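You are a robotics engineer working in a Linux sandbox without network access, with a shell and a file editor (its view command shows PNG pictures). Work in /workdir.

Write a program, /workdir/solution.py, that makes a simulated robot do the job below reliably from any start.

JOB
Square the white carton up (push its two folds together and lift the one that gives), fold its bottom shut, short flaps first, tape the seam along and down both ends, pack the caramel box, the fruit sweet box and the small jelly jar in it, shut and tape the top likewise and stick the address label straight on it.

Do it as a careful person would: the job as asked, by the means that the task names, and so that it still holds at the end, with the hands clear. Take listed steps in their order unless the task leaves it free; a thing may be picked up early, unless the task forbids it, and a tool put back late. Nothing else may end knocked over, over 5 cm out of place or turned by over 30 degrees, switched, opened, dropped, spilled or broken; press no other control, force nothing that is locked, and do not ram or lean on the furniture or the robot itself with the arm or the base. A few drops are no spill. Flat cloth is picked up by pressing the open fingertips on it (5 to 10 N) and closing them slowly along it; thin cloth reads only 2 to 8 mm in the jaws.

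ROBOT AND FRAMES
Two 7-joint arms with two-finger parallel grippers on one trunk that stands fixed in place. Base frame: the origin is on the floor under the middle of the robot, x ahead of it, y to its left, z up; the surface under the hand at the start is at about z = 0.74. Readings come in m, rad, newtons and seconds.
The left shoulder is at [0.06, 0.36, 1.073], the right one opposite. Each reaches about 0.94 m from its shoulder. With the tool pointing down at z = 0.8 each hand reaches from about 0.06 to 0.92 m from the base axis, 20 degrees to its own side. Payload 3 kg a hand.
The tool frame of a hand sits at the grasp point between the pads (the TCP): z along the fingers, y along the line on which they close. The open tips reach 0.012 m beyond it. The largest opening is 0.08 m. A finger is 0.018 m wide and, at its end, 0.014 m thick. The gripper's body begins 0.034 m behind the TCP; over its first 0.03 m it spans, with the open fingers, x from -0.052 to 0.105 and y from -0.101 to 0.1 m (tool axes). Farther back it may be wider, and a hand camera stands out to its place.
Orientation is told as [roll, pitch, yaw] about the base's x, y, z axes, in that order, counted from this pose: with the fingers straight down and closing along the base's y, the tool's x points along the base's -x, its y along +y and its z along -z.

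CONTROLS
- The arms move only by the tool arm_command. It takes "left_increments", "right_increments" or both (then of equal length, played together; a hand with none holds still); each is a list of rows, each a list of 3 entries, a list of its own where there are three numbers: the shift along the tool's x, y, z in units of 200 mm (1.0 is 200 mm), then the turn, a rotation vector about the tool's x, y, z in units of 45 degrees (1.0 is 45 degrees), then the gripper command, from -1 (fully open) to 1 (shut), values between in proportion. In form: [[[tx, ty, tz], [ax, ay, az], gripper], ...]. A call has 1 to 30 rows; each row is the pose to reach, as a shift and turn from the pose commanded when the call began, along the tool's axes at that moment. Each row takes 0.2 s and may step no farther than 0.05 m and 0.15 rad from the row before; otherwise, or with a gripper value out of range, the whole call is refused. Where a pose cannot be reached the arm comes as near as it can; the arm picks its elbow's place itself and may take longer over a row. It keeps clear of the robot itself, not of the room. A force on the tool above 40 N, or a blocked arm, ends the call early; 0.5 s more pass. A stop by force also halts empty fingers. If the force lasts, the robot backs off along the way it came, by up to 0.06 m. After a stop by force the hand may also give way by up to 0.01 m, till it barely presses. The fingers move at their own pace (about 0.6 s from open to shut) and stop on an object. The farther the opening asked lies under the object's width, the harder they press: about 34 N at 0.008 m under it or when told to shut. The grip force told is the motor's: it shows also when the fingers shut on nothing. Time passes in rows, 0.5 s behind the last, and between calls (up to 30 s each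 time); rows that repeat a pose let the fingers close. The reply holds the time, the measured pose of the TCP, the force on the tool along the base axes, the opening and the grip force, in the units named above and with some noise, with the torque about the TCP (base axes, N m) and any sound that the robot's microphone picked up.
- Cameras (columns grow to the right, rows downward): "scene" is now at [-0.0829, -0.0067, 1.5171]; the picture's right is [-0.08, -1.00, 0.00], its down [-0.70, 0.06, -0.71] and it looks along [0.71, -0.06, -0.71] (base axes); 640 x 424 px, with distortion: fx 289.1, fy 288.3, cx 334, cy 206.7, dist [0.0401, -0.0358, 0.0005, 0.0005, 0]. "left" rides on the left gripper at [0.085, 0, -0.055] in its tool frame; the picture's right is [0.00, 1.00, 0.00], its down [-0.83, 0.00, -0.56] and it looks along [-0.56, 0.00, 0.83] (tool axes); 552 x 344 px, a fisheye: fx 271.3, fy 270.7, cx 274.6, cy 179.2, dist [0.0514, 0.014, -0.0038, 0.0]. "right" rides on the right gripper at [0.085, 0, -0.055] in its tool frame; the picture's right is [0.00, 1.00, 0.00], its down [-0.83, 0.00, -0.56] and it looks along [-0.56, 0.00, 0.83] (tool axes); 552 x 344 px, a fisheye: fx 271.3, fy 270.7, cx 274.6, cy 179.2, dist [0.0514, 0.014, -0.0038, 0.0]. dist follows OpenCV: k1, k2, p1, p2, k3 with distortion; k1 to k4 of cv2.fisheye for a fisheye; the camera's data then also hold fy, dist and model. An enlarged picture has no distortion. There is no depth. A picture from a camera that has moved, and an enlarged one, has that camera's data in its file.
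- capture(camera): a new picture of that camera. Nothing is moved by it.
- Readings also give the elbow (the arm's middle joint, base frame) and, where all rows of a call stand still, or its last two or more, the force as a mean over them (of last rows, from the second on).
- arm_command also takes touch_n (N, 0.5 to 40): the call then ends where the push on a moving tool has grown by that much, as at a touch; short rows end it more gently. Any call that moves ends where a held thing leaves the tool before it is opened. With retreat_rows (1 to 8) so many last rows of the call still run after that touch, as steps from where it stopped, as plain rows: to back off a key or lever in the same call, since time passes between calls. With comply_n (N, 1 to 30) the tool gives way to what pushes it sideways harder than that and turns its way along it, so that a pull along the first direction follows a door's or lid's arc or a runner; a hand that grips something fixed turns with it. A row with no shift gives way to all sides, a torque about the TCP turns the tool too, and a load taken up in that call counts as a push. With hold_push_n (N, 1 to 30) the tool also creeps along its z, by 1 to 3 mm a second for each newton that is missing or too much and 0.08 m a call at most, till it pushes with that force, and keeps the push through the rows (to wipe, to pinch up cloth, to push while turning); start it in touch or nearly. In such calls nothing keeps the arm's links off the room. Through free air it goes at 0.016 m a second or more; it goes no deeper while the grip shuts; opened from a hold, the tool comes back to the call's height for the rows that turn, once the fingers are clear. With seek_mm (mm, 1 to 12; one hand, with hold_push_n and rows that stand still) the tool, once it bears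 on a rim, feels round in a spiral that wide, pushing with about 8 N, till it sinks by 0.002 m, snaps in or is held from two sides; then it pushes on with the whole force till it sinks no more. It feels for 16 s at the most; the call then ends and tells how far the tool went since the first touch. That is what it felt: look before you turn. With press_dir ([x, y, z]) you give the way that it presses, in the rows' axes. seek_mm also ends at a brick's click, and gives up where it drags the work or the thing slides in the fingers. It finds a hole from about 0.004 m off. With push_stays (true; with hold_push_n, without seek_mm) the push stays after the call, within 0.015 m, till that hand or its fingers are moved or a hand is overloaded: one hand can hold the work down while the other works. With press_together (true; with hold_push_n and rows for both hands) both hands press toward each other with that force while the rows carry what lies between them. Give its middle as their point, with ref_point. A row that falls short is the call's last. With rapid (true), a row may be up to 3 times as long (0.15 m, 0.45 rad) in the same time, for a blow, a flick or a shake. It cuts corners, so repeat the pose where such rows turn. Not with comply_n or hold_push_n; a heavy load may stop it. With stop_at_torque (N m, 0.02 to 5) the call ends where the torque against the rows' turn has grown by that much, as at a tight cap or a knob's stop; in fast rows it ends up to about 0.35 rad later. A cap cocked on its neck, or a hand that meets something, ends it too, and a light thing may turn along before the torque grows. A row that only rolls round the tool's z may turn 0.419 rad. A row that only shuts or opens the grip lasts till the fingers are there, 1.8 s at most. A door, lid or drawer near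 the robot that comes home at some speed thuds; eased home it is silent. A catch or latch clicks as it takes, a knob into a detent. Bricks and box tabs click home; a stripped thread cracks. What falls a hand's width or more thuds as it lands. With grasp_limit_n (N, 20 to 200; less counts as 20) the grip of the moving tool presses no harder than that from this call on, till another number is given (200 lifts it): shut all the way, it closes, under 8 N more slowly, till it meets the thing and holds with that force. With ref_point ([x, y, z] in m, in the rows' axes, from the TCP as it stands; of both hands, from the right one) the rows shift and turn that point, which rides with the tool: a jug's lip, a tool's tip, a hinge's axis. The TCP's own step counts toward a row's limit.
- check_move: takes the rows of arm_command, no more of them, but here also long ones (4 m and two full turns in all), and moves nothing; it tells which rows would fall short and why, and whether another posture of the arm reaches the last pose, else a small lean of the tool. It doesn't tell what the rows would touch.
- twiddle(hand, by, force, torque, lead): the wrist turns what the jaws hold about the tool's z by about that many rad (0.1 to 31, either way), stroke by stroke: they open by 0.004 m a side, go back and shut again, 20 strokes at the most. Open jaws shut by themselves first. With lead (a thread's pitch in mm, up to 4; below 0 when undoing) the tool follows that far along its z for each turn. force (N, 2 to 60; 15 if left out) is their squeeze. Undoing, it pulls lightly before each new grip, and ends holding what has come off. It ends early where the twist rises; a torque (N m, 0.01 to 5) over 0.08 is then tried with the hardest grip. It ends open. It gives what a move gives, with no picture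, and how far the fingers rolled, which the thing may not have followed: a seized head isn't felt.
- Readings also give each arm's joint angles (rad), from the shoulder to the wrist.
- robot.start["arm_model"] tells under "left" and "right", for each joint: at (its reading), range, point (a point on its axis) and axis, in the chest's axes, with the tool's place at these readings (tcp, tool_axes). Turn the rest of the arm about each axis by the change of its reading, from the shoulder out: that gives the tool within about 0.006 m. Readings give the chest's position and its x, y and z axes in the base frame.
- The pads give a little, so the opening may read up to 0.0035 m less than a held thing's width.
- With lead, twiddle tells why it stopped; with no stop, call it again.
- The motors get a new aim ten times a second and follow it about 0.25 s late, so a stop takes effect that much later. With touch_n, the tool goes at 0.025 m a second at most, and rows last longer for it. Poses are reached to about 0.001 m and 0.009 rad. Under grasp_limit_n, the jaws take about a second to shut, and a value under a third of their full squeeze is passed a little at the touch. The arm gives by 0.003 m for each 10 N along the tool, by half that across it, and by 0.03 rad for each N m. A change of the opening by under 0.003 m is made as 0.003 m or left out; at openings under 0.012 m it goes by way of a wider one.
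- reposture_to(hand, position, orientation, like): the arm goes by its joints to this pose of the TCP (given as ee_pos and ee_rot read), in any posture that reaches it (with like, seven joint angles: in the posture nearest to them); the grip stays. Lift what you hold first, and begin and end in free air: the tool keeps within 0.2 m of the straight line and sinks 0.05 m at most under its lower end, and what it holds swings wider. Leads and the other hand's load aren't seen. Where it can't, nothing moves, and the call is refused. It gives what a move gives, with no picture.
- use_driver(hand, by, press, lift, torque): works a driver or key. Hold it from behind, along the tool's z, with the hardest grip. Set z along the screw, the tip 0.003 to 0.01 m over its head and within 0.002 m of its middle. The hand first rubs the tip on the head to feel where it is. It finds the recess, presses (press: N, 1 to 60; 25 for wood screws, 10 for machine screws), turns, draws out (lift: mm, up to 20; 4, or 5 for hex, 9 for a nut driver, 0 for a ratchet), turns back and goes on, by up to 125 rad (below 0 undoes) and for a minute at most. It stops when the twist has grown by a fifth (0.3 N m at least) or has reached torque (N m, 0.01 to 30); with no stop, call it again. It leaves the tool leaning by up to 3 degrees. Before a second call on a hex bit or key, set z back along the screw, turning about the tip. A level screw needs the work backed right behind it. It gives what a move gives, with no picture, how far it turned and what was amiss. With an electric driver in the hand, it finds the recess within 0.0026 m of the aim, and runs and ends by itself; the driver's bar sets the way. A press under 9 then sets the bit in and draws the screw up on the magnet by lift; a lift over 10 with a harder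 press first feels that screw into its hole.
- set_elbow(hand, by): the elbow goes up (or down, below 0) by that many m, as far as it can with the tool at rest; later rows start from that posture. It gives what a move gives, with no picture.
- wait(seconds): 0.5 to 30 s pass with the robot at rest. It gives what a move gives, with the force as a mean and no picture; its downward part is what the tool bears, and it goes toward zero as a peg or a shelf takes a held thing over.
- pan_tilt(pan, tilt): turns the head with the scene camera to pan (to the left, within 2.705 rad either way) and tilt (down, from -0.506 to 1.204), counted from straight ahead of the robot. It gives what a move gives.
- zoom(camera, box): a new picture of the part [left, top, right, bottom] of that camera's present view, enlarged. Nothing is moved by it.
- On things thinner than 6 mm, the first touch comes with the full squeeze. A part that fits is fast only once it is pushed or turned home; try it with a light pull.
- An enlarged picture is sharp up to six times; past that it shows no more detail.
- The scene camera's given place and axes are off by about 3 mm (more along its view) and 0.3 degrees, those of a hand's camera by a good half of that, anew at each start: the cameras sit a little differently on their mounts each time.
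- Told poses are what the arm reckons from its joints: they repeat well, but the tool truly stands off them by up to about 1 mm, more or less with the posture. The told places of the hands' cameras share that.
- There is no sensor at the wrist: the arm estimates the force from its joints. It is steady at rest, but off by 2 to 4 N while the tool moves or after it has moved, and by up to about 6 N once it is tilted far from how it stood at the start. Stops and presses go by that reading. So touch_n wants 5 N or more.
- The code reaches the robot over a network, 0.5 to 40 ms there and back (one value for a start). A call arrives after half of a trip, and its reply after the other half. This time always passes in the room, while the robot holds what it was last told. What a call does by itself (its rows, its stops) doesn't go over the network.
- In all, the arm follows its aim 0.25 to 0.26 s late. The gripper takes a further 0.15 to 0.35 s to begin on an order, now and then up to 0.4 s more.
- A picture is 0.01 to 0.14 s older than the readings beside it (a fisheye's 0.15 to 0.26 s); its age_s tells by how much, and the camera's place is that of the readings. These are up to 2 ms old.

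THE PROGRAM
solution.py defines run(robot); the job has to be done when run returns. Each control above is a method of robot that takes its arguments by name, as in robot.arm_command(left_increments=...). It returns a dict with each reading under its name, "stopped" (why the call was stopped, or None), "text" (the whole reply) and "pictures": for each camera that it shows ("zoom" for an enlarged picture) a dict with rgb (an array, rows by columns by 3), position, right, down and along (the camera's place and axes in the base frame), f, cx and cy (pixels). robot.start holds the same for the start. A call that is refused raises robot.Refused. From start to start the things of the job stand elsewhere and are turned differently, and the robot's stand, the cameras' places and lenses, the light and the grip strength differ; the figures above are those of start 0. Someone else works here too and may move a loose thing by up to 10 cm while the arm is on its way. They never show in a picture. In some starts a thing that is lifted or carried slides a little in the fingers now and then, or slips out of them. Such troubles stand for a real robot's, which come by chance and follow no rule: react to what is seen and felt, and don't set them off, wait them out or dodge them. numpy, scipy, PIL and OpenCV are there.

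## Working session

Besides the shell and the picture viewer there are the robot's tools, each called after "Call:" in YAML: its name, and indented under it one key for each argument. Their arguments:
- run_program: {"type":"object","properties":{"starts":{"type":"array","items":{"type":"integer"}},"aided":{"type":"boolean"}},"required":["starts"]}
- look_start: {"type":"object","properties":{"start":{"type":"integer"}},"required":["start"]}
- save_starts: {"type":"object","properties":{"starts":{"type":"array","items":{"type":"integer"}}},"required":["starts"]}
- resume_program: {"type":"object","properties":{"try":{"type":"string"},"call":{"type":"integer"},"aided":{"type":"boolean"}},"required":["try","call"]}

Start 0 reads:
time: 0.0
left_ee_pos: [0.501, 0.2413, 1.0484]
left_ee_rot: [-0.002, -0.002, 0.0]
left_ft_force: [0.0, 0.0, 0.0]
left_torque: [0.0, 0.0, 0.0]
left_grip_width: 0.0799
left_grasp_force: 0.0
left_joint angles: [0.113, -0.248, 0.145, 2.403, 0.044, 0.983, 0.229]
left_elbow: [0.06, 0.3478, 1.399]
right_ee_pos: [0.5973, -0.1621, 1.0312]
right_ee_rot: [0.0, 0.0, 0.002]
right_ft_force: [0.0, 0.0, 0.0]
right_torque: [0.0, 0.0, 0.0]
right_grip_width: 0.0799
right_grasp_force: 0.0
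right_joint angles: [0.257, 0.113, 0.099, 2.033, -0.014, 0.995, 0.361]
right_elbow: [0.171, -0.322, 1.3779]
chest position: [0.0, 0.0, 1.0732]
chest axes: [[1.0, 0.0004, 0.0], [-0.0004, 1.0, 0.0], [0.0, 0.0, 1.0]]
head pan, tilt: [-0.082, 0.785]
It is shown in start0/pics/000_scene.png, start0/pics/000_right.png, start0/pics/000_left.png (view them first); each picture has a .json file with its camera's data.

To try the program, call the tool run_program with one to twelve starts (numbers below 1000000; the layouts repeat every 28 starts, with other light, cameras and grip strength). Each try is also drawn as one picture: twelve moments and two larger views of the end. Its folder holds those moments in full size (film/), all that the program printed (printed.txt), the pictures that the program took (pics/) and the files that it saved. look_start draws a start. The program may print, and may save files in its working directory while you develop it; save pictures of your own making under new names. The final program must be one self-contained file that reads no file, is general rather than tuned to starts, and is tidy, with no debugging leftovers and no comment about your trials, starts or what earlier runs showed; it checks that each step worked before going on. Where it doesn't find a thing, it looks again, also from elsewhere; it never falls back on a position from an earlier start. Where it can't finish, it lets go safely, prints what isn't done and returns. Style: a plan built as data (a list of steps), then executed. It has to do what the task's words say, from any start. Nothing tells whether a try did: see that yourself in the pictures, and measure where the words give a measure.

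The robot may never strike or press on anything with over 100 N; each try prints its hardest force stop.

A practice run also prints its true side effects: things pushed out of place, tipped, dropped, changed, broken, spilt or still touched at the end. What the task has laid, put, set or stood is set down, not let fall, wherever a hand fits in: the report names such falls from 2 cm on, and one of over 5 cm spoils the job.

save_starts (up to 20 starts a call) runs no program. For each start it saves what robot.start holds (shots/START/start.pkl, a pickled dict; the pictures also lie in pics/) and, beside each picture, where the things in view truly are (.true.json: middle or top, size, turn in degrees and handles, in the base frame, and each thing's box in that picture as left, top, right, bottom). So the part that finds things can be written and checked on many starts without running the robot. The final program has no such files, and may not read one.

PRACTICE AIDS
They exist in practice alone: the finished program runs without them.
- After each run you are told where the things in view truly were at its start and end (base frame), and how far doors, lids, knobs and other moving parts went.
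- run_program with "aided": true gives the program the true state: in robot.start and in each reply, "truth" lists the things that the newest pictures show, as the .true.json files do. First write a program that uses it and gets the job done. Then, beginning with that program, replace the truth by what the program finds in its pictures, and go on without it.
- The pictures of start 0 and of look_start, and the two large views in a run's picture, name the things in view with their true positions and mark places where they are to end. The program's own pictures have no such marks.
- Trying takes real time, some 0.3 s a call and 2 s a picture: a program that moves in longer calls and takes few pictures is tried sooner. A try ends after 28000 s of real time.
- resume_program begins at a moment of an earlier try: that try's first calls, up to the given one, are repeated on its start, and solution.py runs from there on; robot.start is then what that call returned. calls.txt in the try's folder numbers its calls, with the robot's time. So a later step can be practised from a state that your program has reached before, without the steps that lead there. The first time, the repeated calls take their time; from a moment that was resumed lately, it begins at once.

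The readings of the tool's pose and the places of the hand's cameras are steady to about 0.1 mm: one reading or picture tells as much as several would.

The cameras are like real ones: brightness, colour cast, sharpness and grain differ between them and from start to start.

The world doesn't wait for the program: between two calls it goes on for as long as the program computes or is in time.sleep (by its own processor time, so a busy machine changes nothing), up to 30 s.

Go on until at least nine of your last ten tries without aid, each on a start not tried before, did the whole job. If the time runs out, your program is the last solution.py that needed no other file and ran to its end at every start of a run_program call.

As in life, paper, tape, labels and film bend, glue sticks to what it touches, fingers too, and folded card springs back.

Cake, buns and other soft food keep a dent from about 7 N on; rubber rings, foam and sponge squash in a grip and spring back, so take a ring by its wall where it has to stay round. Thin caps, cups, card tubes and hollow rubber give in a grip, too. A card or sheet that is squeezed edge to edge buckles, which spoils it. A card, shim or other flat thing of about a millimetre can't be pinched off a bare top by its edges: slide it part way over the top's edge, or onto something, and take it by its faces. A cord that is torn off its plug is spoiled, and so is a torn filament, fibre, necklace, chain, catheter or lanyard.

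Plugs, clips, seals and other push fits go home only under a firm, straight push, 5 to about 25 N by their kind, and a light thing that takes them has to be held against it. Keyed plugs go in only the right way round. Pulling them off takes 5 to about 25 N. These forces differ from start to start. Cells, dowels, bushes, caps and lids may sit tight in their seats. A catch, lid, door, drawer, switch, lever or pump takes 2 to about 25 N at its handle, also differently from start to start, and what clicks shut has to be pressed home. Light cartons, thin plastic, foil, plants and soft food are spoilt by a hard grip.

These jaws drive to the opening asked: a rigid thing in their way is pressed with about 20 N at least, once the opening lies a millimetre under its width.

```bash
cd /workdir; ls -laR . | head -50; cat start0/pics/*.json; nproc; free -g; python3 -c "import cv2, scipy, numpy; print(cv2.__version__, scipy.__version__, numpy.__version__)"
```

```text
.:
total 16
drwxr-xr-x  4 agent agent 4096 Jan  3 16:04 .
drwxr-xr-x 22 root  root  4096 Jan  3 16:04 ..
drwxr-xr-x  2 agent agent 4096 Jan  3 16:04 pics
drwxr-xr-x  3 agent agent 4096 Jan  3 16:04 start0

./pics:
total 8
drwxr-xr-x 2 agent agent 4096 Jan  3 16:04 .
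drwxr-xr-x 4 agent agent 4096 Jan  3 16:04 ..

./start0:
total 12
drwxr-xr-x 3 agent agent 4096 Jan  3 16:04 .
drwxr-xr-x 4 agent agent 4096 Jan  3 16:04 ..
drwxr-xr-x 2 agent agent 4096 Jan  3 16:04 pics

./start0/pics:
total 1016
drwxr-xr-x 2 agent agent   4096 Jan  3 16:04 .
drwxr-xr-x 3 agent agent   4096 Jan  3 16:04 ..
-rw-r--r-- 1 agent agent    269 Jan  1  1970 000_left.json
-rw-r--r-- 1 agent agent 316921 Jan  1  1970 000_left.png
-rw-r--r-- 1 agent agent    268 Jan  1  1970 000_right.json
-rw-r--r-- 1 agent agent 283920 Jan  1  1970 000_right.png
-rw-r--r-- 1 agent agent    279 Jan  1  1970 000_scene.json
-rw-r--r-- 1 agent agent 413091 Jan  1  1970 000_scene.png
{"position": [0.4152, 0.2412, 1.1031], "right": [0.0008, 1.0, -0.0002], "down": [0.8263, -0.0006, 0.5632], "along": [0.5632, -0.0006, -0.8263], "f": 271.3, "cx": 274.6, "cy": 179.2, "fy": 270.7, "dist": [0.0514, 0.014, -0.0038, 0.0], "model": "fisheye", "age_s": 0.231}{"position": [0.5116, -0.1614, 1.0858], "right": [0.0001, 1.0, 0.0006], "down": [0.8266, -0.0003, 0.5628], "along": [0.5627, 0.0005, -0.8266], "f": 271.3, "cx": 274.6, "cy": 179.2, "fy": 270.7, "dist": [0.0514, 0.014, -0.0038, 0.0], "model": "fisheye", "age_s": 0.252}{"position": [-0.0829, -0.0067, 1.5171], "right": [-0.0814, -0.9967, 0.0], "down": [-0.7042, 0.0575, -0.7076], "along": [0.7053, -0.0576, -0.7066], "f": 289.1, "cx": 334.0, "cy": 206.7, "fy": 288.3, "dist": [0.0401, -0.0358, 0.0005, 0.0005, 0], "model": "radial", "age_s": 0.038}2
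               total        used        free      shared  buff/cache   available
Mem:               3           0           3           0           0           3
Swap:              0           0           0
4.12.0 1.16.1 2.3.5
```

View /workdir/start0/pics/000_scene.png

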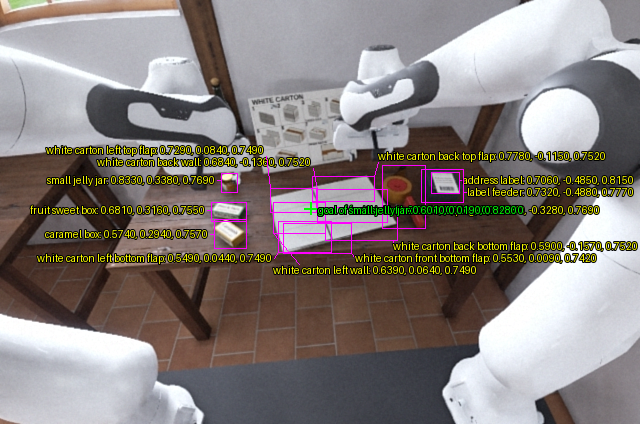

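View /workdir/start0/pics/000_right.png

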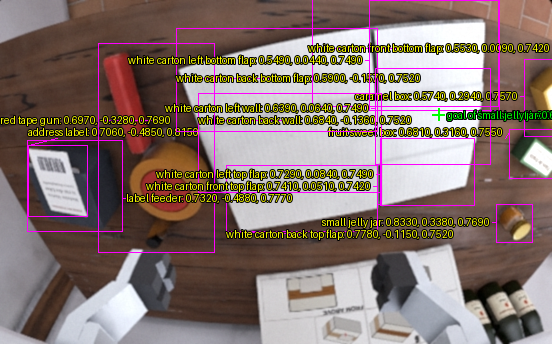

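View /workdir/start0/pics/000_left.png

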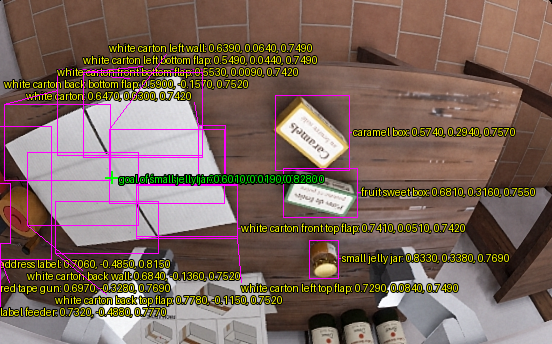

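Call:
save_starts:
  starts: [0,1,2,3,4,5,6,7,8,9,10,11,12,13,14,15,16,17,18,19]

```text
shots/0: start.pkl, pics/000_scene.true.json, pics/000_right.true.json, pics/000_left.true.json
shots/1: start.pkl, pics/000_scene.true.json, pics/000_right.true.json, pics/000_left.true.json
shots/2: start.pkl, pics/000_scene.true.json, pics/000_right.true.json, pics/000_left.true.json
shots/3: start.pkl, pics/000_scene.true.json, pics/000_right.true.json, pics/000_left.true.json
shots/4: start.pkl, pics/000_scene.true.json, pics/000_right.true.json, pics/000_left.true.json
shots/5: start.pkl, pics/000_scene.true.json, pics/000_right.true.json, pics/000_left.true.json
shots/6: start.pkl, pics/000_scene.true.json, pics/000_right.true.json, pics/000_left.true.json
shots/7: start.pkl, pics/000_scene.true.json, pics/000_right.true.json, pics/000_left.true.json
shots/8: start.pkl, pics/000_scene.true.json, pics/000_right.true.json, pics/000_left.true.json
shots/9: start.pkl, pics/000_scene.true.json, pics/000_right.true.json, pics/000_left.true.json
shots/10: start.pkl, pics/000_scene.true.json, pics/000_right.true.json, pics/000_left.true.json
shots/11: start.pkl, pics/000_scene.true.json, pics/000_right.true.json, pics/000_left.true.json
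shots/12: start.pkl, pics/000_scene.true.json, pics/000_right.true.json, pics/000_left.true.json
shots/13: start.pkl, pics/000_scene.true.json, pics/000_right.true.json, pics/000_left.true.json
shots/14: start.pkl, pics/000_scene.true.json, pics/000_right.true.json, pics/000_left.true.json
shots/15: start.pkl, pics/000_scene.true.json, pics/000_right.true.json, pics/000_left.true.json
shots/16: start.pkl, pics/000_scene.true.json, pics/000_right.true.json, pics/000_left.true.json
shots/17: start.pkl, pics/000_scene.true.json, pics/000_right.true.json, pics/000_left.true.json
shots/18: start.pkl, pics/000_scene.true.json, pics/000_right.true.json, pics/000_left.true.json
shots/19: start.pkl, pics/000_scene.true.json, pics/000_right.true.json, pics/000_left.true.json
```

Call:
look_start:
  start: 1

```text
time: 0.0
left_ee_pos: [0.3926, 0.3723, 0.998]
left_ee_rot: [0.0, 0.0, 0.0]
left_ft_force: [0.0, 0.0, 0.0]
left_torque: [0.0, 0.0, 0.0]
left_grip_width: 0.08
left_grasp_force: 0.1
left_joint angles: [-0.108, -0.586, 0.075, 2.834, 0.054, 0.892, -0.079]
left_elbow: [-0.045, 0.342, 1.3821]
right_ee_pos: [0.4085, -0.0383, 1.0759]
right_ee_rot: [0.0, 0.0, 0.0]
right_ft_force: [0.0, 0.0, 0.0]
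right_torque: [0.0, 0.0, 0.0]
right_grip_width: 0.08
right_grasp_force: 0.0
right_joint angles: [0.642, -0.222, 0.098, 2.306, 0.024, 1.058, 0.726]
right_elbow: [0.0641, -0.347, 1.3989]
chest position: [0.0, 0.0, 1.0732]
chest axes: [[1.0, 0.0, 0.0], [0.0, 1.0, 0.0], [0.0, 0.0, 1.0]]
head pan, tilt: [0.115, 0.771]
pictures: runs/002_start1/pics/000_scene.png, runs/002_start1/pics/000_right.png, runs/002_start1/pics/000_left.png
```

```bash
cd /workdir; for c in scene right left; do python3 -c "
import json,sys
d=json.load(open('shots/0/pics/000_$c.true.json'))
print(type(d))
for t in (d if isinstance(d,list) else d.get('things',d)): print(t)
"; echo; done; ls shots/0 shots/0/pics; python3 -c "
import pickle
d=pickle.load(open('shots/0/start.pkl','rb'))
for k,v in d.items():
    if k!='pictures': print(k, v)
"
```

```text
<class 'dict'>
{'name': 'white carton', 'centre': [0.647, 0.03, 0.742], 'size': [0.24, 0.106, 0.004], 'yaw': -77.0, 'tilt': 0, 'foot_top_z': [0.74, 0.743]}
{'name': 'caramel box', 'centre': [0.574, 0.294, 0.757], 'size': [0.095, 0.052, 0.034], 'yaw': -132.0, 'tilt': 0, 'foot_top_z': [0.74, 0.774], 'box': [214, 219, 246, 248]}
{'name': 'white carton inside', 'top': [0.601, 0.019, 0.828], 'size': [0.228, 0.158], 'yaw': -77.0}
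{'name': 'fruit sweet box', 'centre': [0.681, 0.316, 0.755], 'size': [0.11, 0.048, 0.03], 'yaw': -108.0, 'tilt': 0, 'foot_top_z': [0.74, 0.77], 'box': [211, 202, 246, 221]}
{'name': 'small jelly jar', 'centre': [0.833, 0.338, 0.769], 'size': [0.052, 0.052, 0.058], 'yaw': -159.0, 'tilt': 0, 'foot_top_z': [0.74, 0.798], 'box': [221, 173, 237, 192]}
{'name': 'address label', 'centre': [0.706, -0.485, 0.815], 'size': [0.076, 0.114, 0.0], 'yaw': -97.0, 'tilt': 0, 'foot_top_z': [0.814, 0.816], 'box': [431, 172, 459, 193]}
{'name': 'white carton back bottom flap', 'centre': [0.59, -0.157, 0.752], 'handles': [[0.565, -0.203, 0.752]], 'moves': 'turns', 'axis': [0.22, -0.98, 0.0], 'pivot': [0.632, -0.148, 0.752], 'now': 0.0, 'shut_open': [90.0, 0.0], 'box': [325, 207, 397, 240]}
{'name': 'white carton back wall', 'centre': [0.684, -0.136, 0.752], 'moves': 'turns', 'axis': [-0.98, -0.22, 0.0], 'pivot': [0.711, -0.253, 0.75], 'now': 178.0, 'shut_open': [90.0, 0.0], 'box': [317, 189, 387, 222]}
{'name': 'red tape gun', 'centre': [0.697, -0.328, 0.769], 'size': [0.307, 0.125, 0.058], 'yaw': 4.0, 'tilt': 0, 'foot_top_z': [0.74, 0.798], 'handles': [[0.605, -0.352, 0.769]], 'box': [382, 165, 425, 228]}
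{'name': 'white carton back top flap', 'centre': [0.778, -0.115, 0.752], 'handles': [[0.812, -0.107, 0.752]], 'moves': 'turns', 'axis': [-0.22, 0.98, 0.0], 'pivot': [0.736, -0.124, 0.752], 'now': 0.0, 'shut_open': [90.0, 0.0], 'box': [312, 176, 374, 201]}
{'name': 'white carton front bottom flap', 'centre': [0.553, 0.009, 0.742], 'handles': [[0.51, 0.039, 0.742]], 'moves': 'turns', 'axis': [-0.22, 0.98, 0.0], 'pivot': [0.595, 0.018, 0.742], 'now': 0.0, 'shut_open': [90.0, 0.0], 'box': [283, 223, 351, 253]}
{'name': 'white carton left bottom flap', 'centre': [0.549, 0.044, 0.749], 'handles': [[0.521, 0.009, 0.75]], 'moves': 'turns', 'axis': [0.22, -0.97, 0.03], 'pivot': [0.591, 0.053, 0.749], 'now': 0.0, 'shut_open': [90.0, 0.0], 'box': [278, 221, 331, 252]}
{'name': 'white carton left wall', 'centre': [0.639, 0.064, 0.749], 'moves': 'turns', 'axis': [-0.98, -0.22, 0.0], 'pivot': [0.658, -0.019, 0.75], 'now': 2.0, 'shut_open': [90.0, 0.0], 'box': [273, 202, 325, 233]}
{'name': 'white carton front top flap', 'centre': [0.741, 0.051, 0.742], 'handles': [[0.775, 0.059, 0.742]], 'moves': 'turns', 'axis': [0.22, -0.98, 0.0], 'pivot': [0.698, 0.041, 0.742], 'now': 0.0, 'shut_open': [90.0, 0.0]}
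{'name': 'white carton left top flap', 'centre': [0.729, 0.084, 0.749], 'handles': [[0.763, 0.092, 0.749]], 'moves': 'turns', 'axis': [-0.22, 0.97, -0.03], 'pivot': [0.687, 0.075, 0.749], 'now': 0.0, 'shut_open': [90.0, 0.0], 'box': [270, 188, 316, 212]}
{'name': 'label feeder', 'centre': [0.732, -0.488, 0.777], 'size': [0.12, 0.118, 0.075], 'yaw': -97.0, 'tilt': 0, 'foot_top_z': [0.74, 0.815], 'box': [421, 169, 463, 202]}

<class 'dict'>
{'name': 'white carton', 'centre': [0.647, 0.03, 0.742], 'size': [0.24, 0.106, 0.004], 'yaw': -77.0, 'tilt': 0, 'foot_top_z': [0.74, 0.743]}
{'name': 'caramel box', 'centre': [0.574, 0.294, 0.757], 'size': [0.095, 0.052, 0.034], 'yaw': -132.0, 'tilt': 0, 'foot_top_z': [0.74, 0.774], 'box': [524, 59, 575, 136]}
{'name': 'white carton inside', 'top': [0.601, 0.019, 0.828], 'size': [0.228, 0.158], 'yaw': -77.0}
{'name': 'fruit sweet box', 'centre': [0.681, 0.316, 0.755], 'size': [0.11, 0.048, 0.03], 'yaw': -108.0, 'tilt': 0, 'foot_top_z': [0.74, 0.77], 'box': [509, 129, 561, 178]}
{'name': 'small jelly jar', 'centre': [0.833, 0.338, 0.769], 'size': [0.052, 0.052, 0.058], 'yaw': -159.0, 'tilt': 0, 'foot_top_z': [0.74, 0.798], 'box': [496, 204, 532, 242]}
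{'name': 'address label', 'centre': [0.706, -0.485, 0.815], 'size': [0.076, 0.114, 0.0], 'yaw': -97.0, 'tilt': 0, 'foot_top_z': [0.814, 0.816], 'box': [28, 145, 87, 216]}
{'name': 'white carton back bottom flap', 'centre': [0.59, -0.157, 0.752], 'handles': [[0.565, -0.203, 0.752]], 'moves': 'turns', 'axis': [0.22, -0.98, 0.0], 'pivot': [0.632, -0.148, 0.752], 'now': 0.0, 'shut_open': [90.0, 0.0], 'box': [176, 28, 377, 131]}
{'name': 'white carton back wall', 'centre': [0.684, -0.136, 0.752], 'moves': 'turns', 'axis': [-0.98, -0.22, 0.0], 'pivot': [0.711, -0.253, 0.75], 'now': 178.0, 'shut_open': [90.0, 0.0], 'box': [198, 93, 381, 192]}
{'name': 'red tape gun', 'centre': [0.697, -0.328, 0.769], 'size': [0.307, 0.125, 0.058], 'yaw': 4.0, 'tilt': 0, 'foot_top_z': [0.74, 0.798], 'handles': [[0.605, -0.352, 0.769]], 'box': [98, 43, 214, 252]}
{'name': 'white carton back top flap', 'centre': [0.778, -0.115, 0.752], 'handles': [[0.812, -0.107, 0.752]], 'moves': 'turns', 'axis': [-0.22, 0.98, 0.0], 'pivot': [0.736, -0.124, 0.752], 'now': 0.0, 'shut_open': [90.0, 0.0], 'box': [226, 165, 377, 231]}
{'name': 'white carton front bottom flap', 'centre': [0.553, 0.009, 0.742], 'handles': [[0.51, 0.039, 0.742]], 'moves': 'turns', 'axis': [-0.22, 0.98, 0.0], 'pivot': [0.595, 0.018, 0.742], 'now': 0.0, 'shut_open': [90.0, 0.0], 'box': [312, -8, 498, 106]}
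{'name': 'white carton left bottom flap', 'centre': [0.549, 0.044, 0.749], 'handles': [[0.521, 0.009, 0.75]], 'moves': 'turns', 'axis': [0.22, -0.97, 0.03], 'pivot': [0.591, 0.053, 0.749], 'now': 0.0, 'shut_open': [90.0, 0.0], 'box': [369, 0, 499, 110]}
{'name': 'white carton left wall', 'centre': [0.639, 0.064, 0.749], 'moves': 'turns', 'axis': [-0.98, -0.22, 0.0], 'pivot': [0.658, -0.019, 0.75], 'now': 2.0, 'shut_open': [90.0, 0.0], 'box': [375, 68, 490, 164]}
{'name': 'white carton front top flap', 'centre': [0.741, 0.051, 0.742], 'handles': [[0.775, 0.059, 0.742]], 'moves': 'turns', 'axis': [0.22, -0.98, 0.0], 'pivot': [0.698, 0.041, 0.742], 'now': 0.0, 'shut_open': [90.0, 0.0], 'box': [377, 164, 381, 204]}
{'name': 'white carton left top flap', 'centre': [0.729, 0.084, 0.749], 'handles': [[0.763, 0.092, 0.749]], 'moves': 'turns', 'axis': [-0.22, 0.97, -0.03], 'pivot': [0.687, 0.075, 0.749], 'now': 0.0, 'shut_open': [90.0, 0.0], 'box': [380, 138, 474, 205]}
{'name': 'label feeder', 'centre': [0.732, -0.488, 0.777], 'size': [0.12, 0.118, 0.075], 'yaw': -97.0, 'tilt': 0, 'foot_top_z': [0.74, 0.815], 'box': [27, 140, 122, 231]}

<class 'dict'>
{'name': 'white carton', 'centre': [0.647, 0.03, 0.742], 'size': [0.24, 0.106, 0.004], 'yaw': -77.0, 'tilt': 0, 'foot_top_z': [0.74, 0.743], 'box': [198, 125, 225, 185]}
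{'name': 'caramel box', 'centre': [0.574, 0.294, 0.757], 'size': [0.095, 0.052, 0.034], 'yaw': -132.0, 'tilt': 0, 'foot_top_z': [0.74, 0.774], 'box': [275, 95, 349, 170]}
{'name': 'white carton inside', 'top': [0.601, 0.019, 0.828], 'size': [0.228, 0.158], 'yaw': -77.0}
{'name': 'fruit sweet box', 'centre': [0.681, 0.316, 0.755], 'size': [0.11, 0.048, 0.03], 'yaw': -108.0, 'tilt': 0, 'foot_top_z': [0.74, 0.77], 'box': [283, 168, 357, 217]}
{'name': 'small jelly jar', 'centre': [0.833, 0.338, 0.769], 'size': [0.052, 0.052, 0.058], 'yaw': -159.0, 'tilt': 0, 'foot_top_z': [0.74, 0.798], 'box': [309, 240, 338, 278]}
{'name': 'address label', 'centre': [0.706, -0.485, 0.815], 'size': [0.076, 0.114, 0.0], 'yaw': -97.0, 'tilt': 0, 'foot_top_z': [0.814, 0.816], 'box': [-54, 191, -15, 232]}
{'name': 'white carton back bottom flap', 'centre': [0.59, -0.157, 0.752], 'handles': [[0.565, -0.203, 0.752]], 'moves': 'turns', 'axis': [0.22, -0.98, 0.0], 'pivot': [0.632, -0.148, 0.752], 'now': 0.0, 'shut_open': [90.0, 0.0], 'box': [4, 104, 110, 180]}
{'name': 'white carton back wall', 'centre': [0.684, -0.136, 0.752], 'moves': 'turns', 'axis': [-0.98, -0.22, 0.0], 'pivot': [0.711, -0.253, 0.75], 'now': 178.0, 'shut_open': [90.0, 0.0], 'box': [27, 152, 138, 225]}
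{'name': 'red tape gun', 'centre': [0.697, -0.328, 0.769], 'size': [0.307, 0.125, 0.058], 'yaw': 4.0, 'tilt': 0, 'foot_top_z': [0.74, 0.798], 'handles': [[0.605, -0.352, 0.769]], 'box': [-33, 126, 51, 259]}
{'name': 'white carton back top flap', 'centre': [0.778, -0.115, 0.752], 'handles': [[0.812, -0.107, 0.752]], 'moves': 'turns', 'axis': [-0.22, 0.98, 0.0], 'pivot': [0.736, -0.124, 0.752], 'now': 0.0, 'shut_open': [90.0, 0.0], 'box': [55, 201, 158, 253]}
{'name': 'white carton front bottom flap', 'centre': [0.553, 0.009, 0.742], 'handles': [[0.51, 0.039, 0.742]], 'moves': 'turns', 'axis': [-0.22, 0.98, 0.0], 'pivot': [0.595, 0.018, 0.742], 'now': 0.0, 'shut_open': [90.0, 0.0], 'box': [57, 69, 202, 155]}
{'name': 'white carton left bottom flap', 'centre': [0.549, 0.044, 0.749], 'handles': [[0.521, 0.009, 0.75]], 'moves': 'turns', 'axis': [0.22, -0.97, 0.03], 'pivot': [0.591, 0.053, 0.749], 'now': 0.0, 'shut_open': [90.0, 0.0], 'box': [83, 72, 202, 157]}
{'name': 'white carton left wall', 'centre': [0.639, 0.064, 0.749], 'moves': 'turns', 'axis': [-0.98, -0.22, 0.0], 'pivot': [0.658, -0.019, 0.75], 'now': 2.0, 'shut_open': [90.0, 0.0], 'box': [109, 129, 224, 203]}
{'name': 'white carton front top flap', 'centre': [0.741, 0.051, 0.742], 'handles': [[0.775, 0.059, 0.742]], 'moves': 'turns', 'axis': [0.22, -0.98, 0.0], 'pivot': [0.698, 0.041, 0.742], 'now': 0.0, 'shut_open': [90.0, 0.0], 'box': [136, 185, 237, 236]}
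{'name': 'white carton left top flap', 'centre': [0.729, 0.084, 0.749], 'handles': [[0.763, 0.092, 0.749]], 'moves': 'turns', 'axis': [-0.22, 0.97, -0.03], 'pivot': [0.687, 0.075, 0.749], 'now': 0.0, 'shut_open': [90.0, 0.0], 'box': [136, 184, 237, 238]}
{'name': 'label feeder', 'centre': [0.732, -0.488, 0.777], 'size': [0.12, 0.118, 0.075], 'yaw': -97.0, 'tilt': 0, 'foot_top_z': [0.74, 0.815], 'box': [-52, 183, 10, 243]}

shots/0:
pics
start.pkl

shots/0/pics:
000_left.json
000_left.png
000_left.true.json
000_right.json
000_right.png
000_right.true.json
000_scene.json
000_scene.png
000_scene.true.json
stopped None
text time: 0.0
left_ee_pos: [0.501, 0.2413, 1.0484]
left_ee_rot: [-0.002, -0.002, 0.0]
left_ft_force: [0.0, 0.0, 0.0]
left_torque: [0.0, 0.0, 0.0]
left_grip_width: 0.0799
left_grasp_force: 0.0
left_joint angles: [0.113, -0.248, 0.145, 2.403, 0.044, 0.983, 0.229]
left_elbow: [0.06, 0.3478, 1.399]
right_ee_pos: [0.5973, -0.1621, 1.0312]
right_ee_rot: [0.0, 0.0, 0.002]
right_ft_force: [0.0, 0.0, 0.0]
right_torque: [0.0, 0.0, 0.0]
right_grip_width: 0.0799
right_grasp_force: 0.0
right_joint angles: [0.257, 0.113, 0.099, 2.033, -0.014, 0.995, 0.361]
right_elbow: [0.171, -0.322, 1.3779]
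chest position: [0.0, 0.0, 1.0732]
chest axes: [[1.0, 0.0004, 0.0], [-0.0004, 1.0, 0.0], [0.0, 0.0, 1.0]]
head pan, tilt: [-0.082, 0.785]
time 0.0
left_ee_pos [0.501, 0.2413, 1.0484]
left_ee_rot [-0.002, -0.002, 0.0]
left_ft_force [0.0, 0.0, 0.0]
left_torque [0.0, 0.0, 0.0]
left_grip_width 0.0799
left_grasp_force 0.0
left_joint angles [0.113, -0.248, 0.145, 2.403, 0.044, 0.983, 0.229]
left_elbow [0.06, 0.3478, 1.399]
right_ee_pos [0.5973, -0.1621, 1.0312]
right_ee_rot [0.0, 0.0, 0.002]
right_ft_force [0.0, 0.0, 0.0]
right_torque [0.0, 0.0, 0.0]
right_grip_width 0.0799
right_grasp_force 0.0
right_joint angles [0.257, 0.113, 0.099, 2.033, -0.014, 0.995, 0.361]
right_elbow [0.171, -0.322, 1.3779]
chest position [0.0, 0.0, 1.0732]
chest axes [[1.0, 0.0004, 0.0], [-0.0004, 1.0, 0.0], [0.0, 0.0, 1.0]]
head pan, tilt [-0.082, 0.785]
arm_model {'left': {'at': [0.11327, -0.24749, 0.14451, 2.40384, 0.04311, 0.98192, 0.22916], 'range': [[-2.86234, 2.86234], [-1.72788, 1.72788], [-2.86234, 2.86234], [0.10472, 3.03687], [-2.86234, 2.86234], [-0.57596, 3.12414], [-3.64774, 2.07694]], 'point': [[0.06, 0.36, 0.0], [0.06, 0.36, 0.0], [-0.0169, 0.3688, 0.3064], [0.0604, 0.348, 0.3264], [0.4153, 0.2613, 0.1821], [0.4153, 0.2613, 0.1821], [0.5011, 0.2412, 0.0752]], 'axis': [[0.0, 0.0, -1.0], [0.113, 0.9936, 0.0], [0.2434, -0.0277, -0.9695], [0.2507, 0.9674, 0.0353], [-0.8104, 0.1897, 0.5543], [0.2276, 0.9738, -0.0006], [-0.0012, 0.0009, 1.0]], 'slides': [False, False, False, False, False, False, False], 'tcp': [0.5012, 0.2411, -0.0248], 'tool_axes': [[-1.0, 0.0004, -0.0012], [0.0004, 1.0, -0.0009], [0.0012, -0.0009, -1.0]]}, 'right': {'at': [0.25691, 0.11275, 0.09861, 2.03366, -0.01344, 0.99536, 0.36181], 'range': [[-2.86234, 2.86234], [-1.72788, 1.72788], [-2.86234, 2.86234], [0.10472, 3.03687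], [-2.86234, 2.86234], [-0.57596, 3.12414], [-3.64774, 2.07694]], 'point': [[0.06, -0.36, 0.0], [0.06, -0.36, 0.0], [0.0944, -0.351, 0.314], [0.1712, -0.3224, 0.3048], [0.5149, -0.1933, 0.1651], [0.5149, -0.1933, 0.1651], [0.5972, -0.1621, 0.0582]], 'axis': [[0.0, 0.0, 1.0], [-0.2541, 0.9672, 0.0], [0.1088, 0.0286, 0.9937], [-0.3476, 0.9376, 0.0111], [0.7847, 0.2973, -0.5439], [-0.3544, 0.9351, -0.0002], [0.0005, 0.0, -1.0]], 'slides': [False, False, False, False, False, False, False], 'tcp': [0.5973, -0.1621, -0.0418], 'tool_axes': [[-1.0, -0.0005, -0.0005], [-0.0005, 1.0, 0.0], [0.0005, 0.0, -1.0]]}}
```

View /workdir/shots/0/pics/000_scene.png

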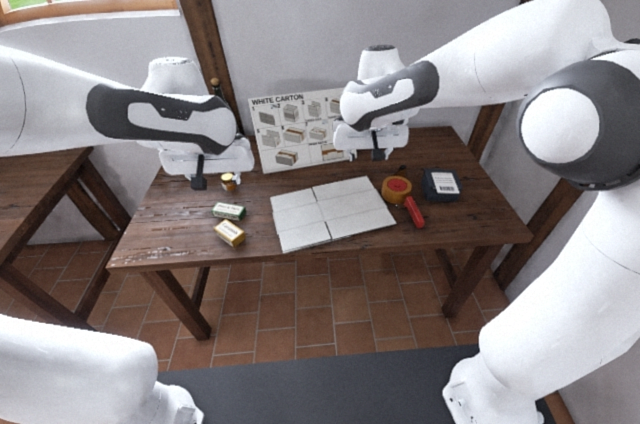

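Call:
save_starts:
  starts: [20,21,22,23,24,25,26,27]

```text
shots/20: start.pkl, pics/000_scene.true.json, pics/000_right.true.json, pics/000_left.true.json
shots/21: start.pkl, pics/000_scene.true.json, pics/000_right.true.json, pics/000_left.true.json
shots/22: start.pkl, pics/000_scene.true.json, pics/000_right.true.json, pics/000_left.true.json
shots/23: start.pkl, pics/000_scene.true.json, pics/000_right.true.json, pics/000_left.true.json
shots/24: start.pkl, pics/000_scene.true.json, pics/000_right.true.json, pics/000_left.true.json
shots/25: start.pkl, pics/000_scene.true.json, pics/000_right.true.json, pics/000_left.true.json
shots/26: start.pkl, pics/000_scene.true.json, pics/000_right.true.json, pics/000_left.true.json
shots/27: start.pkl, pics/000_scene.true.json, pics/000_right.true.json, pics/000_left.true.json
```

```bash
cd /workdir; mkdir -p dev view; cat > dev/summ.py <<'E'
import json,pickle,glob,numpy as np
for s in range(28):
    T={}
    try:
        for c in ['scene','left','right']:
            d=json.load(open(f'shots/{s}/pics/000_{c}.true.json'))
            for t in d['things']: T.setdefault(t['name'],t)
    except Exception as e: print(s,e); continue
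    st=pickle.load(open(f'shots/{s}/start.pkl','rb'))
    print(s, 'L',st['left_ee_pos'],'R',st['right_ee_pos'], st['head pan, tilt'], st['chest position'])
    for n in ['white carton','white carton inside','caramel box','fruit sweet box','small jelly jar','red tape gun','label feeder','address label']:
        t=T.get(n)
        if t: print('    ',n,t.get('centre',t.get('top')),t['size'],t['yaw'],t.get('handles',''))
    print('    ',[n for n in T if 'wall' in n or ('white carton' not in n and n not in ['caramel box','fruit sweet box','small jelly jar','red tape gun','label feeder','address label'])])
E
python3 dev/summ.py | head -130; python3 -c "
import json
d=json.load(open('shots/0/pics/000_scene.true.json')); print(d.keys())"
```

```text
0 L [0.501, 0.2413, 1.0484] R [0.5973, -0.1621, 1.0312] [-0.082, 0.785] [0.0, 0.0, 1.0732]
     white carton [0.647, 0.03, 0.742] [0.24, 0.106, 0.004] -77.0 
     white carton inside [0.601, 0.019, 0.828] [0.228, 0.158] -77.0 
     caramel box [0.574, 0.294, 0.757] [0.095, 0.052, 0.034] -132.0 
     fruit sweet box [0.681, 0.316, 0.755] [0.11, 0.048, 0.03] -108.0 
     small jelly jar [0.833, 0.338, 0.769] [0.052, 0.052, 0.058] -159.0 
     red tape gun [0.697, -0.328, 0.769] [0.307, 0.125, 0.058] 4.0 [[0.605, -0.352, 0.769]]
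     label feeder [0.732, -0.488, 0.777] [0.12, 0.118, 0.075] -97.0 
     address label [0.706, -0.485, 0.815] [0.076, 0.114, 0.0] -97.0 
     ['white carton back wall', 'white carton left wall']
1 L [0.3926, 0.3723, 0.998] R [0.4085, -0.0383, 1.0759] [0.115, 0.771] [0.0, 0.0, 1.0732]
     white carton [0.642, 0.184, 0.742] [0.24, 0.106, 0.004] -78.0 
     white carton inside [0.596, 0.174, 0.828] [0.228, 0.158] -78.0 
     caramel box [0.806, 0.354, 0.757] [0.095, 0.052, 0.034] -178.0 
     fruit sweet box [0.692, 0.449, 0.755] [0.11, 0.048, 0.03] 82.0 
     small jelly jar [0.497, 0.469, 0.769] [0.052, 0.052, 0.058] 136.0 
     address label [0.671, -0.326, 0.815] [0.076, 0.114, 0.0] -78.0 
     ['white carton left wall', 'white carton back wall']
2 L [0.3496, 0.4177, 1.0364] R [0.6128, -0.0204, 1.0935] [0.073, 0.852] [-0.0001, -0.0001, 1.073]
     white carton inside [0.61, 0.231, 0.828] [0.228, 0.158] -85.0 
     caramel box [0.496, 0.497, 0.757] [0.095, 0.052, 0.034] 99.0 
     fruit sweet box [0.597, 0.531, 0.755] [0.11, 0.048, 0.03] -155.0 
     small jelly jar [0.59, 0.412, 0.769] [0.052, 0.052, 0.058] -170.0 
     red tape gun [0.724, -0.135, 0.769] [0.307, 0.125, 0.058] 5.0 [[0.632, -0.161, 0.769]]
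     label feeder [0.648, -0.273, 0.777] [0.12, 0.118, 0.075] -85.0 
     address label [0.622, -0.275, 0.815] [0.076, 0.114, 0.0] -85.0 
     ['white carton back wall', 'white carton left wall']
3 L [0.3923, 0.3746, 1.0379] R [0.6224, 0.0145, 1.0954] [0.082, 0.848] [0.0, -0.0, 1.0731]
     white carton [0.6, 0.179, 0.742] [0.24, 0.106, 0.004] -81.0 
     white carton inside [0.554, 0.172, 0.828] [0.228, 0.158] -81.0 
     caramel box [0.472, 0.465, 0.757] [0.095, 0.052, 0.034] 175.0 
     fruit sweet box [0.702, 0.372, 0.755] [0.11, 0.048, 0.03] -1.0 
     small jelly jar [0.694, 0.499, 0.769] [0.052, 0.052, 0.058] 16.0 
     red tape gun [0.693, -0.185, 0.769] [0.307, 0.125, 0.058] 9.0 [[0.603, -0.217, 0.769]]
     address label [0.601, -0.332, 0.815] [0.076, 0.114, 0.0] -81.0 
     ['white carton back wall', 'white carton left wall']
4 L [0.4468, 0.4382, 1.0091] R [0.5443, -0.0343, 0.9935] [0.105, 0.721] [0.0001, 0.0001, 1.073]
     white carton [0.697, 0.192, 0.742] [0.24, 0.106, 0.004] -82.0 
     white carton inside [0.65, 0.185, 0.828] [0.228, 0.158] -82.0 
     caramel box [0.926, 0.448, 0.757] [0.095, 0.052, 0.034] 114.0 
     fruit sweet box [0.786, 0.596, 0.755] [0.11, 0.048, 0.03] 148.0 
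     small jelly jar [0.636, 0.433, 0.769] [0.052, 0.052, 0.058] 143.0 
     label feeder [0.755, -0.335, 0.777] [0.12, 0.118, 0.075] -85.0 
     address label [0.729, -0.337, 0.815] [0.076, 0.114, 0.0] -85.0 
     ['white carton back wall', 'white carton left wall']
5 L [0.4184, 0.4264, 1.0989] R [0.6068, 0.0044, 1.0305] [0.225, 0.756] [-0.0001, 0.0002, 1.0731]
     white carton [0.616, 0.287, 0.742] [0.24, 0.106, 0.004] -60.0 
     white carton inside [0.575, 0.264, 0.828] [0.228, 0.158] -60.0 
     caramel box [0.508, 0.521, 0.757] [0.095, 0.052, 0.034] 114.0 
     fruit sweet box [0.628, 0.548, 0.755] [0.11, 0.048, 0.03] -104.0 
     small jelly jar [0.747, 0.625, 0.769] [0.052, 0.052, 0.058] 154.0 
     red tape gun [0.754, -0.044, 0.769] [0.307, 0.125, 0.058] 13.0 [[0.666, -0.081, 0.769]]
     label feeder [0.754, -0.217, 0.777] [0.12, 0.118, 0.075] -75.0 
     address label [0.729, -0.224, 0.815] [0.076, 0.114, 0.0] -75.0 
     ['white carton back wall', 'white carton left wall']
6 L [0.5732, 0.201, 1.0625] R [0.506, -0.2133, 1.034] [-0.159, 0.815] [0.0, -0.0002, 1.073]
     white carton [0.689, -0.012, 0.742] [0.24, 0.106, 0.004] -74.0 
     white carton inside [0.643, -0.025, 0.828] [0.228, 0.158] -74.0 
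     caramel box [0.607, 0.225, 0.757] [0.095, 0.052, 0.034] 29.0 
     fruit sweet box [0.712, 0.355, 0.755] [0.11, 0.048, 0.03] 55.0 
     small jelly jar [0.826, 0.173, 0.769] [0.052, 0.052, 0.058] 67.0 
     red tape gun [0.714, -0.362, 0.769] [0.307, 0.125, 0.058] 0.0 [[0.62, -0.38, 0.769]]
     label feeder [0.591, -0.54, 0.777] [0.12, 0.118, 0.075] -100.0 
     address label [0.566, -0.535, 0.815] [0.076, 0.114, 0.0] -100.0 
     ['white carton back wall', 'white carton left wall']
7 L [0.5796, 0.3835, 1.0046] R [0.5703, -0.1048, 1.073] [0.003, 0.766] [0.0001, 0.0002, 1.0732]
     white carton [0.698, 0.132, 0.742] [0.24, 0.106, 0.004] -85.0 
     white carton inside [0.651, 0.128, 0.828] [0.228, 0.158] -85.0 
     caramel box [0.638, 0.298, 0.757] [0.095, 0.052, 0.034] 10.0 
     fruit sweet box [0.759, 0.397, 0.755] [0.11, 0.048, 0.03] 91.0 
     small jelly jar [0.619, 0.382, 0.769] [0.052, 0.052, 0.058] -104.0 
     red tape gun [0.777, -0.238, 0.769] [0.307, 0.125, 0.058] 10.0 [[0.688, -0.271, 0.769]]
     address label [0.736, -0.414, 0.815] [0.076, 0.114, 0.0] -103.0 
     ['white carton left wall', 'white carton back wall']
8 L [0.5414, 0.4121, 1.0883] R [0.547, -0.1173, 1.0892] [-0.068, 0.827] [-0.0002, -0.0001, 1.0731]
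     white carton [0.651, 0.08, 0.742] [0.24, 0.106, 0.004] -92.0 
     white carton inside [0.604, 0.081, 0.828] [0.228, 0.158] -92.0 
     caramel box [0.602, 0.397, 0.757] [0.095, 0.052, 0.034] 100.0 
     fruit sweet box [0.679, 0.329, 0.755] [0.11, 0.048, 0.03] -95.0 
     small jelly jar [0.774, 0.359, 0.769] [0.052, 0.052, 0.058] -64.0 
     red tape gun [0.672, -0.296, 0.769] [0.307, 0.125, 0.058] -2.0 [[0.578, -0.31, 0.769]]
     label feeder [0.581, -0.423, 0.777] [0.12, 0.118, 0.075] -92.0 
     address label [0.555, -0.423, 0.815] [0.076, 0.114, 0.0] -92.0 
     ['white carton back wall', 'white carton left wall']
9 L [0.6377, 0.2228, 1.0312] R [0.5844, -0.3848, 1.064] [-0.278, 0.78] [-0.0, -0.0002, 1.073]
     white carton [0.61, -0.104, 0.742] [0.24, 0.106, 0.004] -101.0 
     white carton inside [0.564, -0.094, 0.828] [0.228, 0.158] -101.0 
     caramel box [0.578, 0.121, 0.757] [0.095, 0.052, 0.034] -165.0 
     fruit sweet box [0.75, 0.127, 0.755] [0.11, 0.048, 0.03] -66.0 
     small jelly jar [0.844, 0.02, 0.769] [0.052, 0.052, 0.058] -143.0 
     red tape gun [0.55, -0.469, 0.769] [0.307, 0.125, 0.058] -10.0 [[0.455, -0.471, 0.769]]
     label feeder [0.488, -0.62, 0.777] [0.12, 0.118, 0.075] -112.0 
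     address label [0.464, -0.61, 0.815] [0.076, 0.114, 0.0] -112.0 
     ['white carton back wall', 'white carton left wall', 'leaflet']
10 L [0.5482, 0.4133, 1.0033] R [0.578, -0.1361, 1.0031] [-0.019, 0.773] [0.0002, -0.0001, 1.073]
     white carton [0.632, 0.102, 0.742] [0.24, 0.106, 0.004] -79.0 
     white carton inside [0.586, 0.093, 0.828] [0.228, 0.158] -79.0 
     caramel box [0.644, 0.309, 0.757] [0.095, 0.052, 0.034] -171.0 
     fruit sweet box [0.771, 0.413, 0.755] [0.11, 0.048, 0.03] 37.0 
     small jelly jar [0.76, 0.278, 0.769] [0.052, 0.052, 0.058] 71.0 
     red tape gun [0.746, -0.284, 0.769] [0.307, 0.125, 0.058] -5.0 [[0.651, -0.292, 0.769]]
     label feeder [0.674, -0.448, 0.777] [0.12, 0.118, 0.075] -120.0 
     address label [0.651, -0.435, 0.815] [0.076, 0.114, 0.0] -120.0 
     ['white carton back wall', 'white carton left wall']
11 L [0.4338, 0.4691, 1.0757] R [0.6481, 0.0217, 1.0109] [0.136, 0.78] [0.0001, -0.0001, 1.073]
     white carton [0.6, 0.176, 0.742] [0.24, 0.106, 0.004] -85.0 
     white carton inside [0.554, 0.172, 0.828] [0.228, 0.158] -85.0 
     caramel box [0.522, 0.499, 0.757] [0.095, 0.052, 0.034] -149.0 
     fruit sweet box [0.672, 0.497, 0.755] [0.11, 0.048, 0.03] -36.0 
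     small jelly jar [0.821, 0.435, 0.769] [0.052, 0.052, 0.058] 153.0 
     red tape gun [0.685, -0.171, 0.769] [0.307, 0.125, 0.058] 3.0 [[0.593, -0.194, 0.769]]
     address label [0.542, -0.348, 0.815] [0.076, 0.114, 0.0] -97.0 
     ['white carton back wall', 'white carton left wall', 'leaflet']
12 L [0.3909, 0.4859, 1.0099] R [0.5907, 0.0128, 1.0183] [0.222, 0.74] [-0.0001, 0.0, 1.0731]
     white carton [0.652, 0.291, 0.742] [0.24, 0.106, 0.004] -78.0 
     white carton inside [0.606, 0.281, 0.828] [0.228, 0.158] -78.0 
     caramel box [0.473, 0.517, 0.757] [0.095, 0.052, 0.034] 18.0 
     fruit sweet box [0.606, 0.634, 0.755] [0.11, 0.048, 0.03] -84.0 
     small jelly jar [0.766, 0.535, 0.769] [0.052, 0.052, 0.058] -62.0 
     red tape gun [0.763, -0.068, 0.769] [0.307, 0.125, 0.058] 12.0 [[0.676, -0.105, 0.769]]
     label feeder [0.705, -0.214, 0.777] [0.12, 0.118, 0.075] -78.0 
     address label [0.68, -0.219, 0.815] [0.076, 0.114, 0.0] -78.0 
     ['white carton back wall', 'white carton left wall']
13 L [0.5995, 0.3126, 1.0251] R [0.5688, -0.137, 1.0233] [-0.131, 0.75] [-0.0001, 0.0, 1.0729]
     white carton [0.695, 0.074, 0.742] [0.24, 0.106, 0.004] -89.0 
     white carton inside [0.648, 0.074, 0.828] [0.228, 0.158] -89.0 
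     caramel box [0.851, 0.274, 0.757] [0.095, 0.052, 0.034] -22.0 
     fruit sweet box [0.661, 0.276, 0.755] [0.11, 0.048, 0.03] -18.0 
     small jelly jar [0.881, 0.178, 0.769] [0.052, 0.052, 0.058] 83.0 
     red tape gun [0.734, -0.3, 0.769] [0.307, 0.125, 0.058] 1.0 [[0.64, -0.319, 0.769]]
dict_keys(['time_s', 'things'])Exception ignored on flushing sys.stdout:
BrokenPipeError: [Errno 32] Broken pipe
```

```bash
cd /workdir; cat > dev/summ.py <<'E'
import json,pickle,glob,numpy as np
for s in range(28):
    T={}
    for c in ['scene','left','right']:
        d=json.load(open(f'shots/{s}/pics/000_{c}.true.json'))
        for t in d['things']: T.setdefault(t['name'],t)
    o=[]
    for n in ['white carton inside','caramel box','fruit sweet box','small jelly jar','red tape gun','address label','leaflet']:
        t=T.get(n)
        if t: 
            p=t.get('centre',t.get('top')); o.append(f"{n.split()[-1][:4]} {p[0]:.2f},{p[1]:.2f},{t['yaw']:.0f}")
    print(s,' | '.join(o))
    if s==9: print(T['leaflet'])
E
python3 dev/summ.py
cat > dev/mont.py <<'E'
import sys,cv2,numpy as np
def mont(files,out,cols=3,scale=1.0,crop=None):
    ims=[]
    for f in files:
        im=cv2.imread(f)
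        if crop: im=im[crop[1]:crop[3],crop[0]:crop[2]]
        im=cv2.resize(im,None,fx=scale,fy=scale,interpolation=cv2.INTER_AREA if scale<1 else cv2.INTER_CUBIC)
        cv2.putText(im,'/'.join(f.split('/')[-3:])[-30:].replace('/pics/',' '),(3,12),0,0.4,(0,255,255),1)
        ims.append(im)
    h=max(i.shape[0] for i in ims); w=max(i.shape[1] for i in ims)
    rows=(len(ims)+cols-1)//cols
    M=np.zeros((rows*h,cols*w,3),np.uint8)
    for k,im in enumerate(ims): M[k//cols*h:k//cols*h+im.shape[0],k%cols*w:k%cols*w+im.shape[1]]=im
    cv2.imwrite(out,M)
if __name__=='__main__':
    mont(sys.argv[4:],sys.argv[1],int(sys.argv[2]),float(sys.argv[3]))
E
python3 -c "
import sys; sys.path.insert(0,'dev')
from mont import mont
mont([f'shots/{s}/pics/000_scene.png' for s in range(1,17)],'view/m.png',4,1.0,(120,60,540,300))"
```

```text
0 insi 0.60,0.02,-77 | box 0.57,0.29,-132 | box 0.68,0.32,-108 | jar 0.83,0.34,-159 | gun 0.70,-0.33,4 | labe 0.71,-0.48,-97
1 insi 0.60,0.17,-78 | box 0.81,0.35,-178 | box 0.69,0.45,82 | jar 0.50,0.47,136 | labe 0.67,-0.33,-78
2 insi 0.61,0.23,-85 | box 0.50,0.50,99 | box 0.60,0.53,-155 | jar 0.59,0.41,-170 | gun 0.72,-0.14,5 | labe 0.62,-0.28,-85
3 insi 0.55,0.17,-81 | box 0.47,0.47,175 | box 0.70,0.37,-1 | jar 0.69,0.50,16 | gun 0.69,-0.18,9 | labe 0.60,-0.33,-81
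4 insi 0.65,0.18,-82 | box 0.93,0.45,114 | box 0.79,0.60,148 | jar 0.64,0.43,143 | labe 0.73,-0.34,-85
5 insi 0.57,0.26,-60 | box 0.51,0.52,114 | box 0.63,0.55,-104 | jar 0.75,0.62,154 | gun 0.75,-0.04,13 | labe 0.73,-0.22,-75
6 insi 0.64,-0.03,-74 | box 0.61,0.23,29 | box 0.71,0.35,55 | jar 0.83,0.17,67 | gun 0.71,-0.36,0 | labe 0.57,-0.54,-100
7 insi 0.65,0.13,-85 | box 0.64,0.30,10 | box 0.76,0.40,91 | jar 0.62,0.38,-104 | gun 0.78,-0.24,10 | labe 0.74,-0.41,-103
8 insi 0.60,0.08,-92 | box 0.60,0.40,100 | box 0.68,0.33,-95 | jar 0.77,0.36,-64 | gun 0.67,-0.30,-2 | labe 0.56,-0.42,-92
9 insi 0.56,-0.09,-101 | box 0.58,0.12,-165 | box 0.75,0.13,-66 | jar 0.84,0.02,-143 | gun 0.55,-0.47,-10 | labe 0.46,-0.61,-112 | leaf 0.92,-0.28,-107
{'name': 'leaflet', 'centre': [0.921, -0.285, 0.873], 'size': [0.42, 0.193, 0.265], 'yaw': -107.0, 'tilt': 0, 'foot_top_z': [0.74, 1.005], 'box': [270, 93, 382, 177]}
10 insi 0.59,0.09,-79 | box 0.64,0.31,-171 | box 0.77,0.41,37 | jar 0.76,0.28,71 | gun 0.75,-0.28,-5 | labe 0.65,-0.43,-120
11 insi 0.55,0.17,-85 | box 0.52,0.50,-149 | box 0.67,0.50,-36 | jar 0.82,0.43,153 | gun 0.69,-0.17,3 | labe 0.54,-0.35,-97 | leaf 1.04,0.14,-73
12 insi 0.61,0.28,-78 | box 0.47,0.52,18 | box 0.61,0.63,-84 | jar 0.77,0.54,-62 | gun 0.76,-0.07,12 | labe 0.68,-0.22,-78
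13 insi 0.65,0.07,-89 | box 0.85,0.27,-22 | box 0.66,0.28,-18 | jar 0.88,0.18,83 | gun 0.73,-0.30,1 | labe 0.62,-0.43,-89
14 insi 0.59,0.05,-96 | box 0.56,0.23,168 | box 0.66,0.38,-126 | jar 0.83,0.19,-71 | gun 0.63,-0.33,-6 | labe 0.50,-0.45,-96
15 insi 0.67,-0.11,-99 | box 0.90,0.17,127 | box 0.75,0.07,-163 | jar 0.77,0.22,-47 | gun 0.70,-0.49,-9 | labe 0.56,-0.60,-99
16 insi 0.63,-0.10,-90 | box 0.67,0.13,-117 | box 0.74,0.25,140 | jar 0.87,0.18,-28 | gun 0.66,-0.45,-21 | labe 0.53,-0.63,-109
17 insi 0.64,-0.13,-103 | box 0.67,0.12,141 | box 0.85,0.10,-26 | jar 0.92,0.19,-104 | gun 0.74,-0.50,-11 | labe 0.65,-0.65,-93
18 insi 0.69,0.14,-96 | box 0.70,0.35,-118 | box 0.90,0.42,118 | jar 0.89,0.28,-84 | gun 0.73,-0.26,-11 | labe 0.58,-0.41,-92
19 insi 0.65,0.10,-84 | box 0.59,0.31,-56 | box 0.71,0.45,113 | jar 0.84,0.34,-7 | gun 0.77,-0.26,6 | labe 0.67,-0.40,-84
20 insi 0.51,-0.07,-78 | box 0.69,0.19,68 | box 0.56,0.24,117 | jar 0.86,0.01,155 | gun 0.76,-0.45,-1 | labe 0.48,-0.59,-94
21 insi 0.60,0.25,-82 | box 0.53,0.57,-90 | box 0.62,0.54,-88 | jar 0.79,0.57,-44 | gun 0.74,-0.11,8 | labe 0.65,-0.26,-82
22 insi 0.63,0.04,-99 | box 0.63,0.38,-150 | box 0.91,0.17,103 | jar 0.79,0.23,2 | gun 0.65,-0.34,-9 | labe 0.52,-0.45,-99
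23 insi 0.59,0.14,-80 | box 0.64,0.35,-37 | box 0.56,0.47,99 | jar 0.74,0.41,-138 | gun 0.81,-0.16,3 | labe 0.74,-0.36,-100
24 insi 0.63,-0.12,-102 | box 0.65,0.20,103 | box 0.66,0.07,-148 | jar 0.91,0.11,172 | gun 0.63,-0.50,-12 | labe 0.49,-0.60,-102
25 insi 0.59,0.15,-83 | box 0.53,0.51,-60 | box 0.63,0.46,102 | jar 0.58,0.31,-85 | labe 0.68,-0.40,-71
26 insi 0.65,0.17,-78 | box 0.52,0.41,-163 | box 0.82,0.49,20 | jar 0.84,0.40,-72 | gun 0.81,-0.18,12 | labe 0.72,-0.33,-78
27 insi 0.64,0.11,-84 | box 0.68,0.34,35 | box 0.82,0.42,-140 | jar 0.81,0.29,107 | gun 0.75,-0.25,-11 | labe 0.63,-0.45,-75
```

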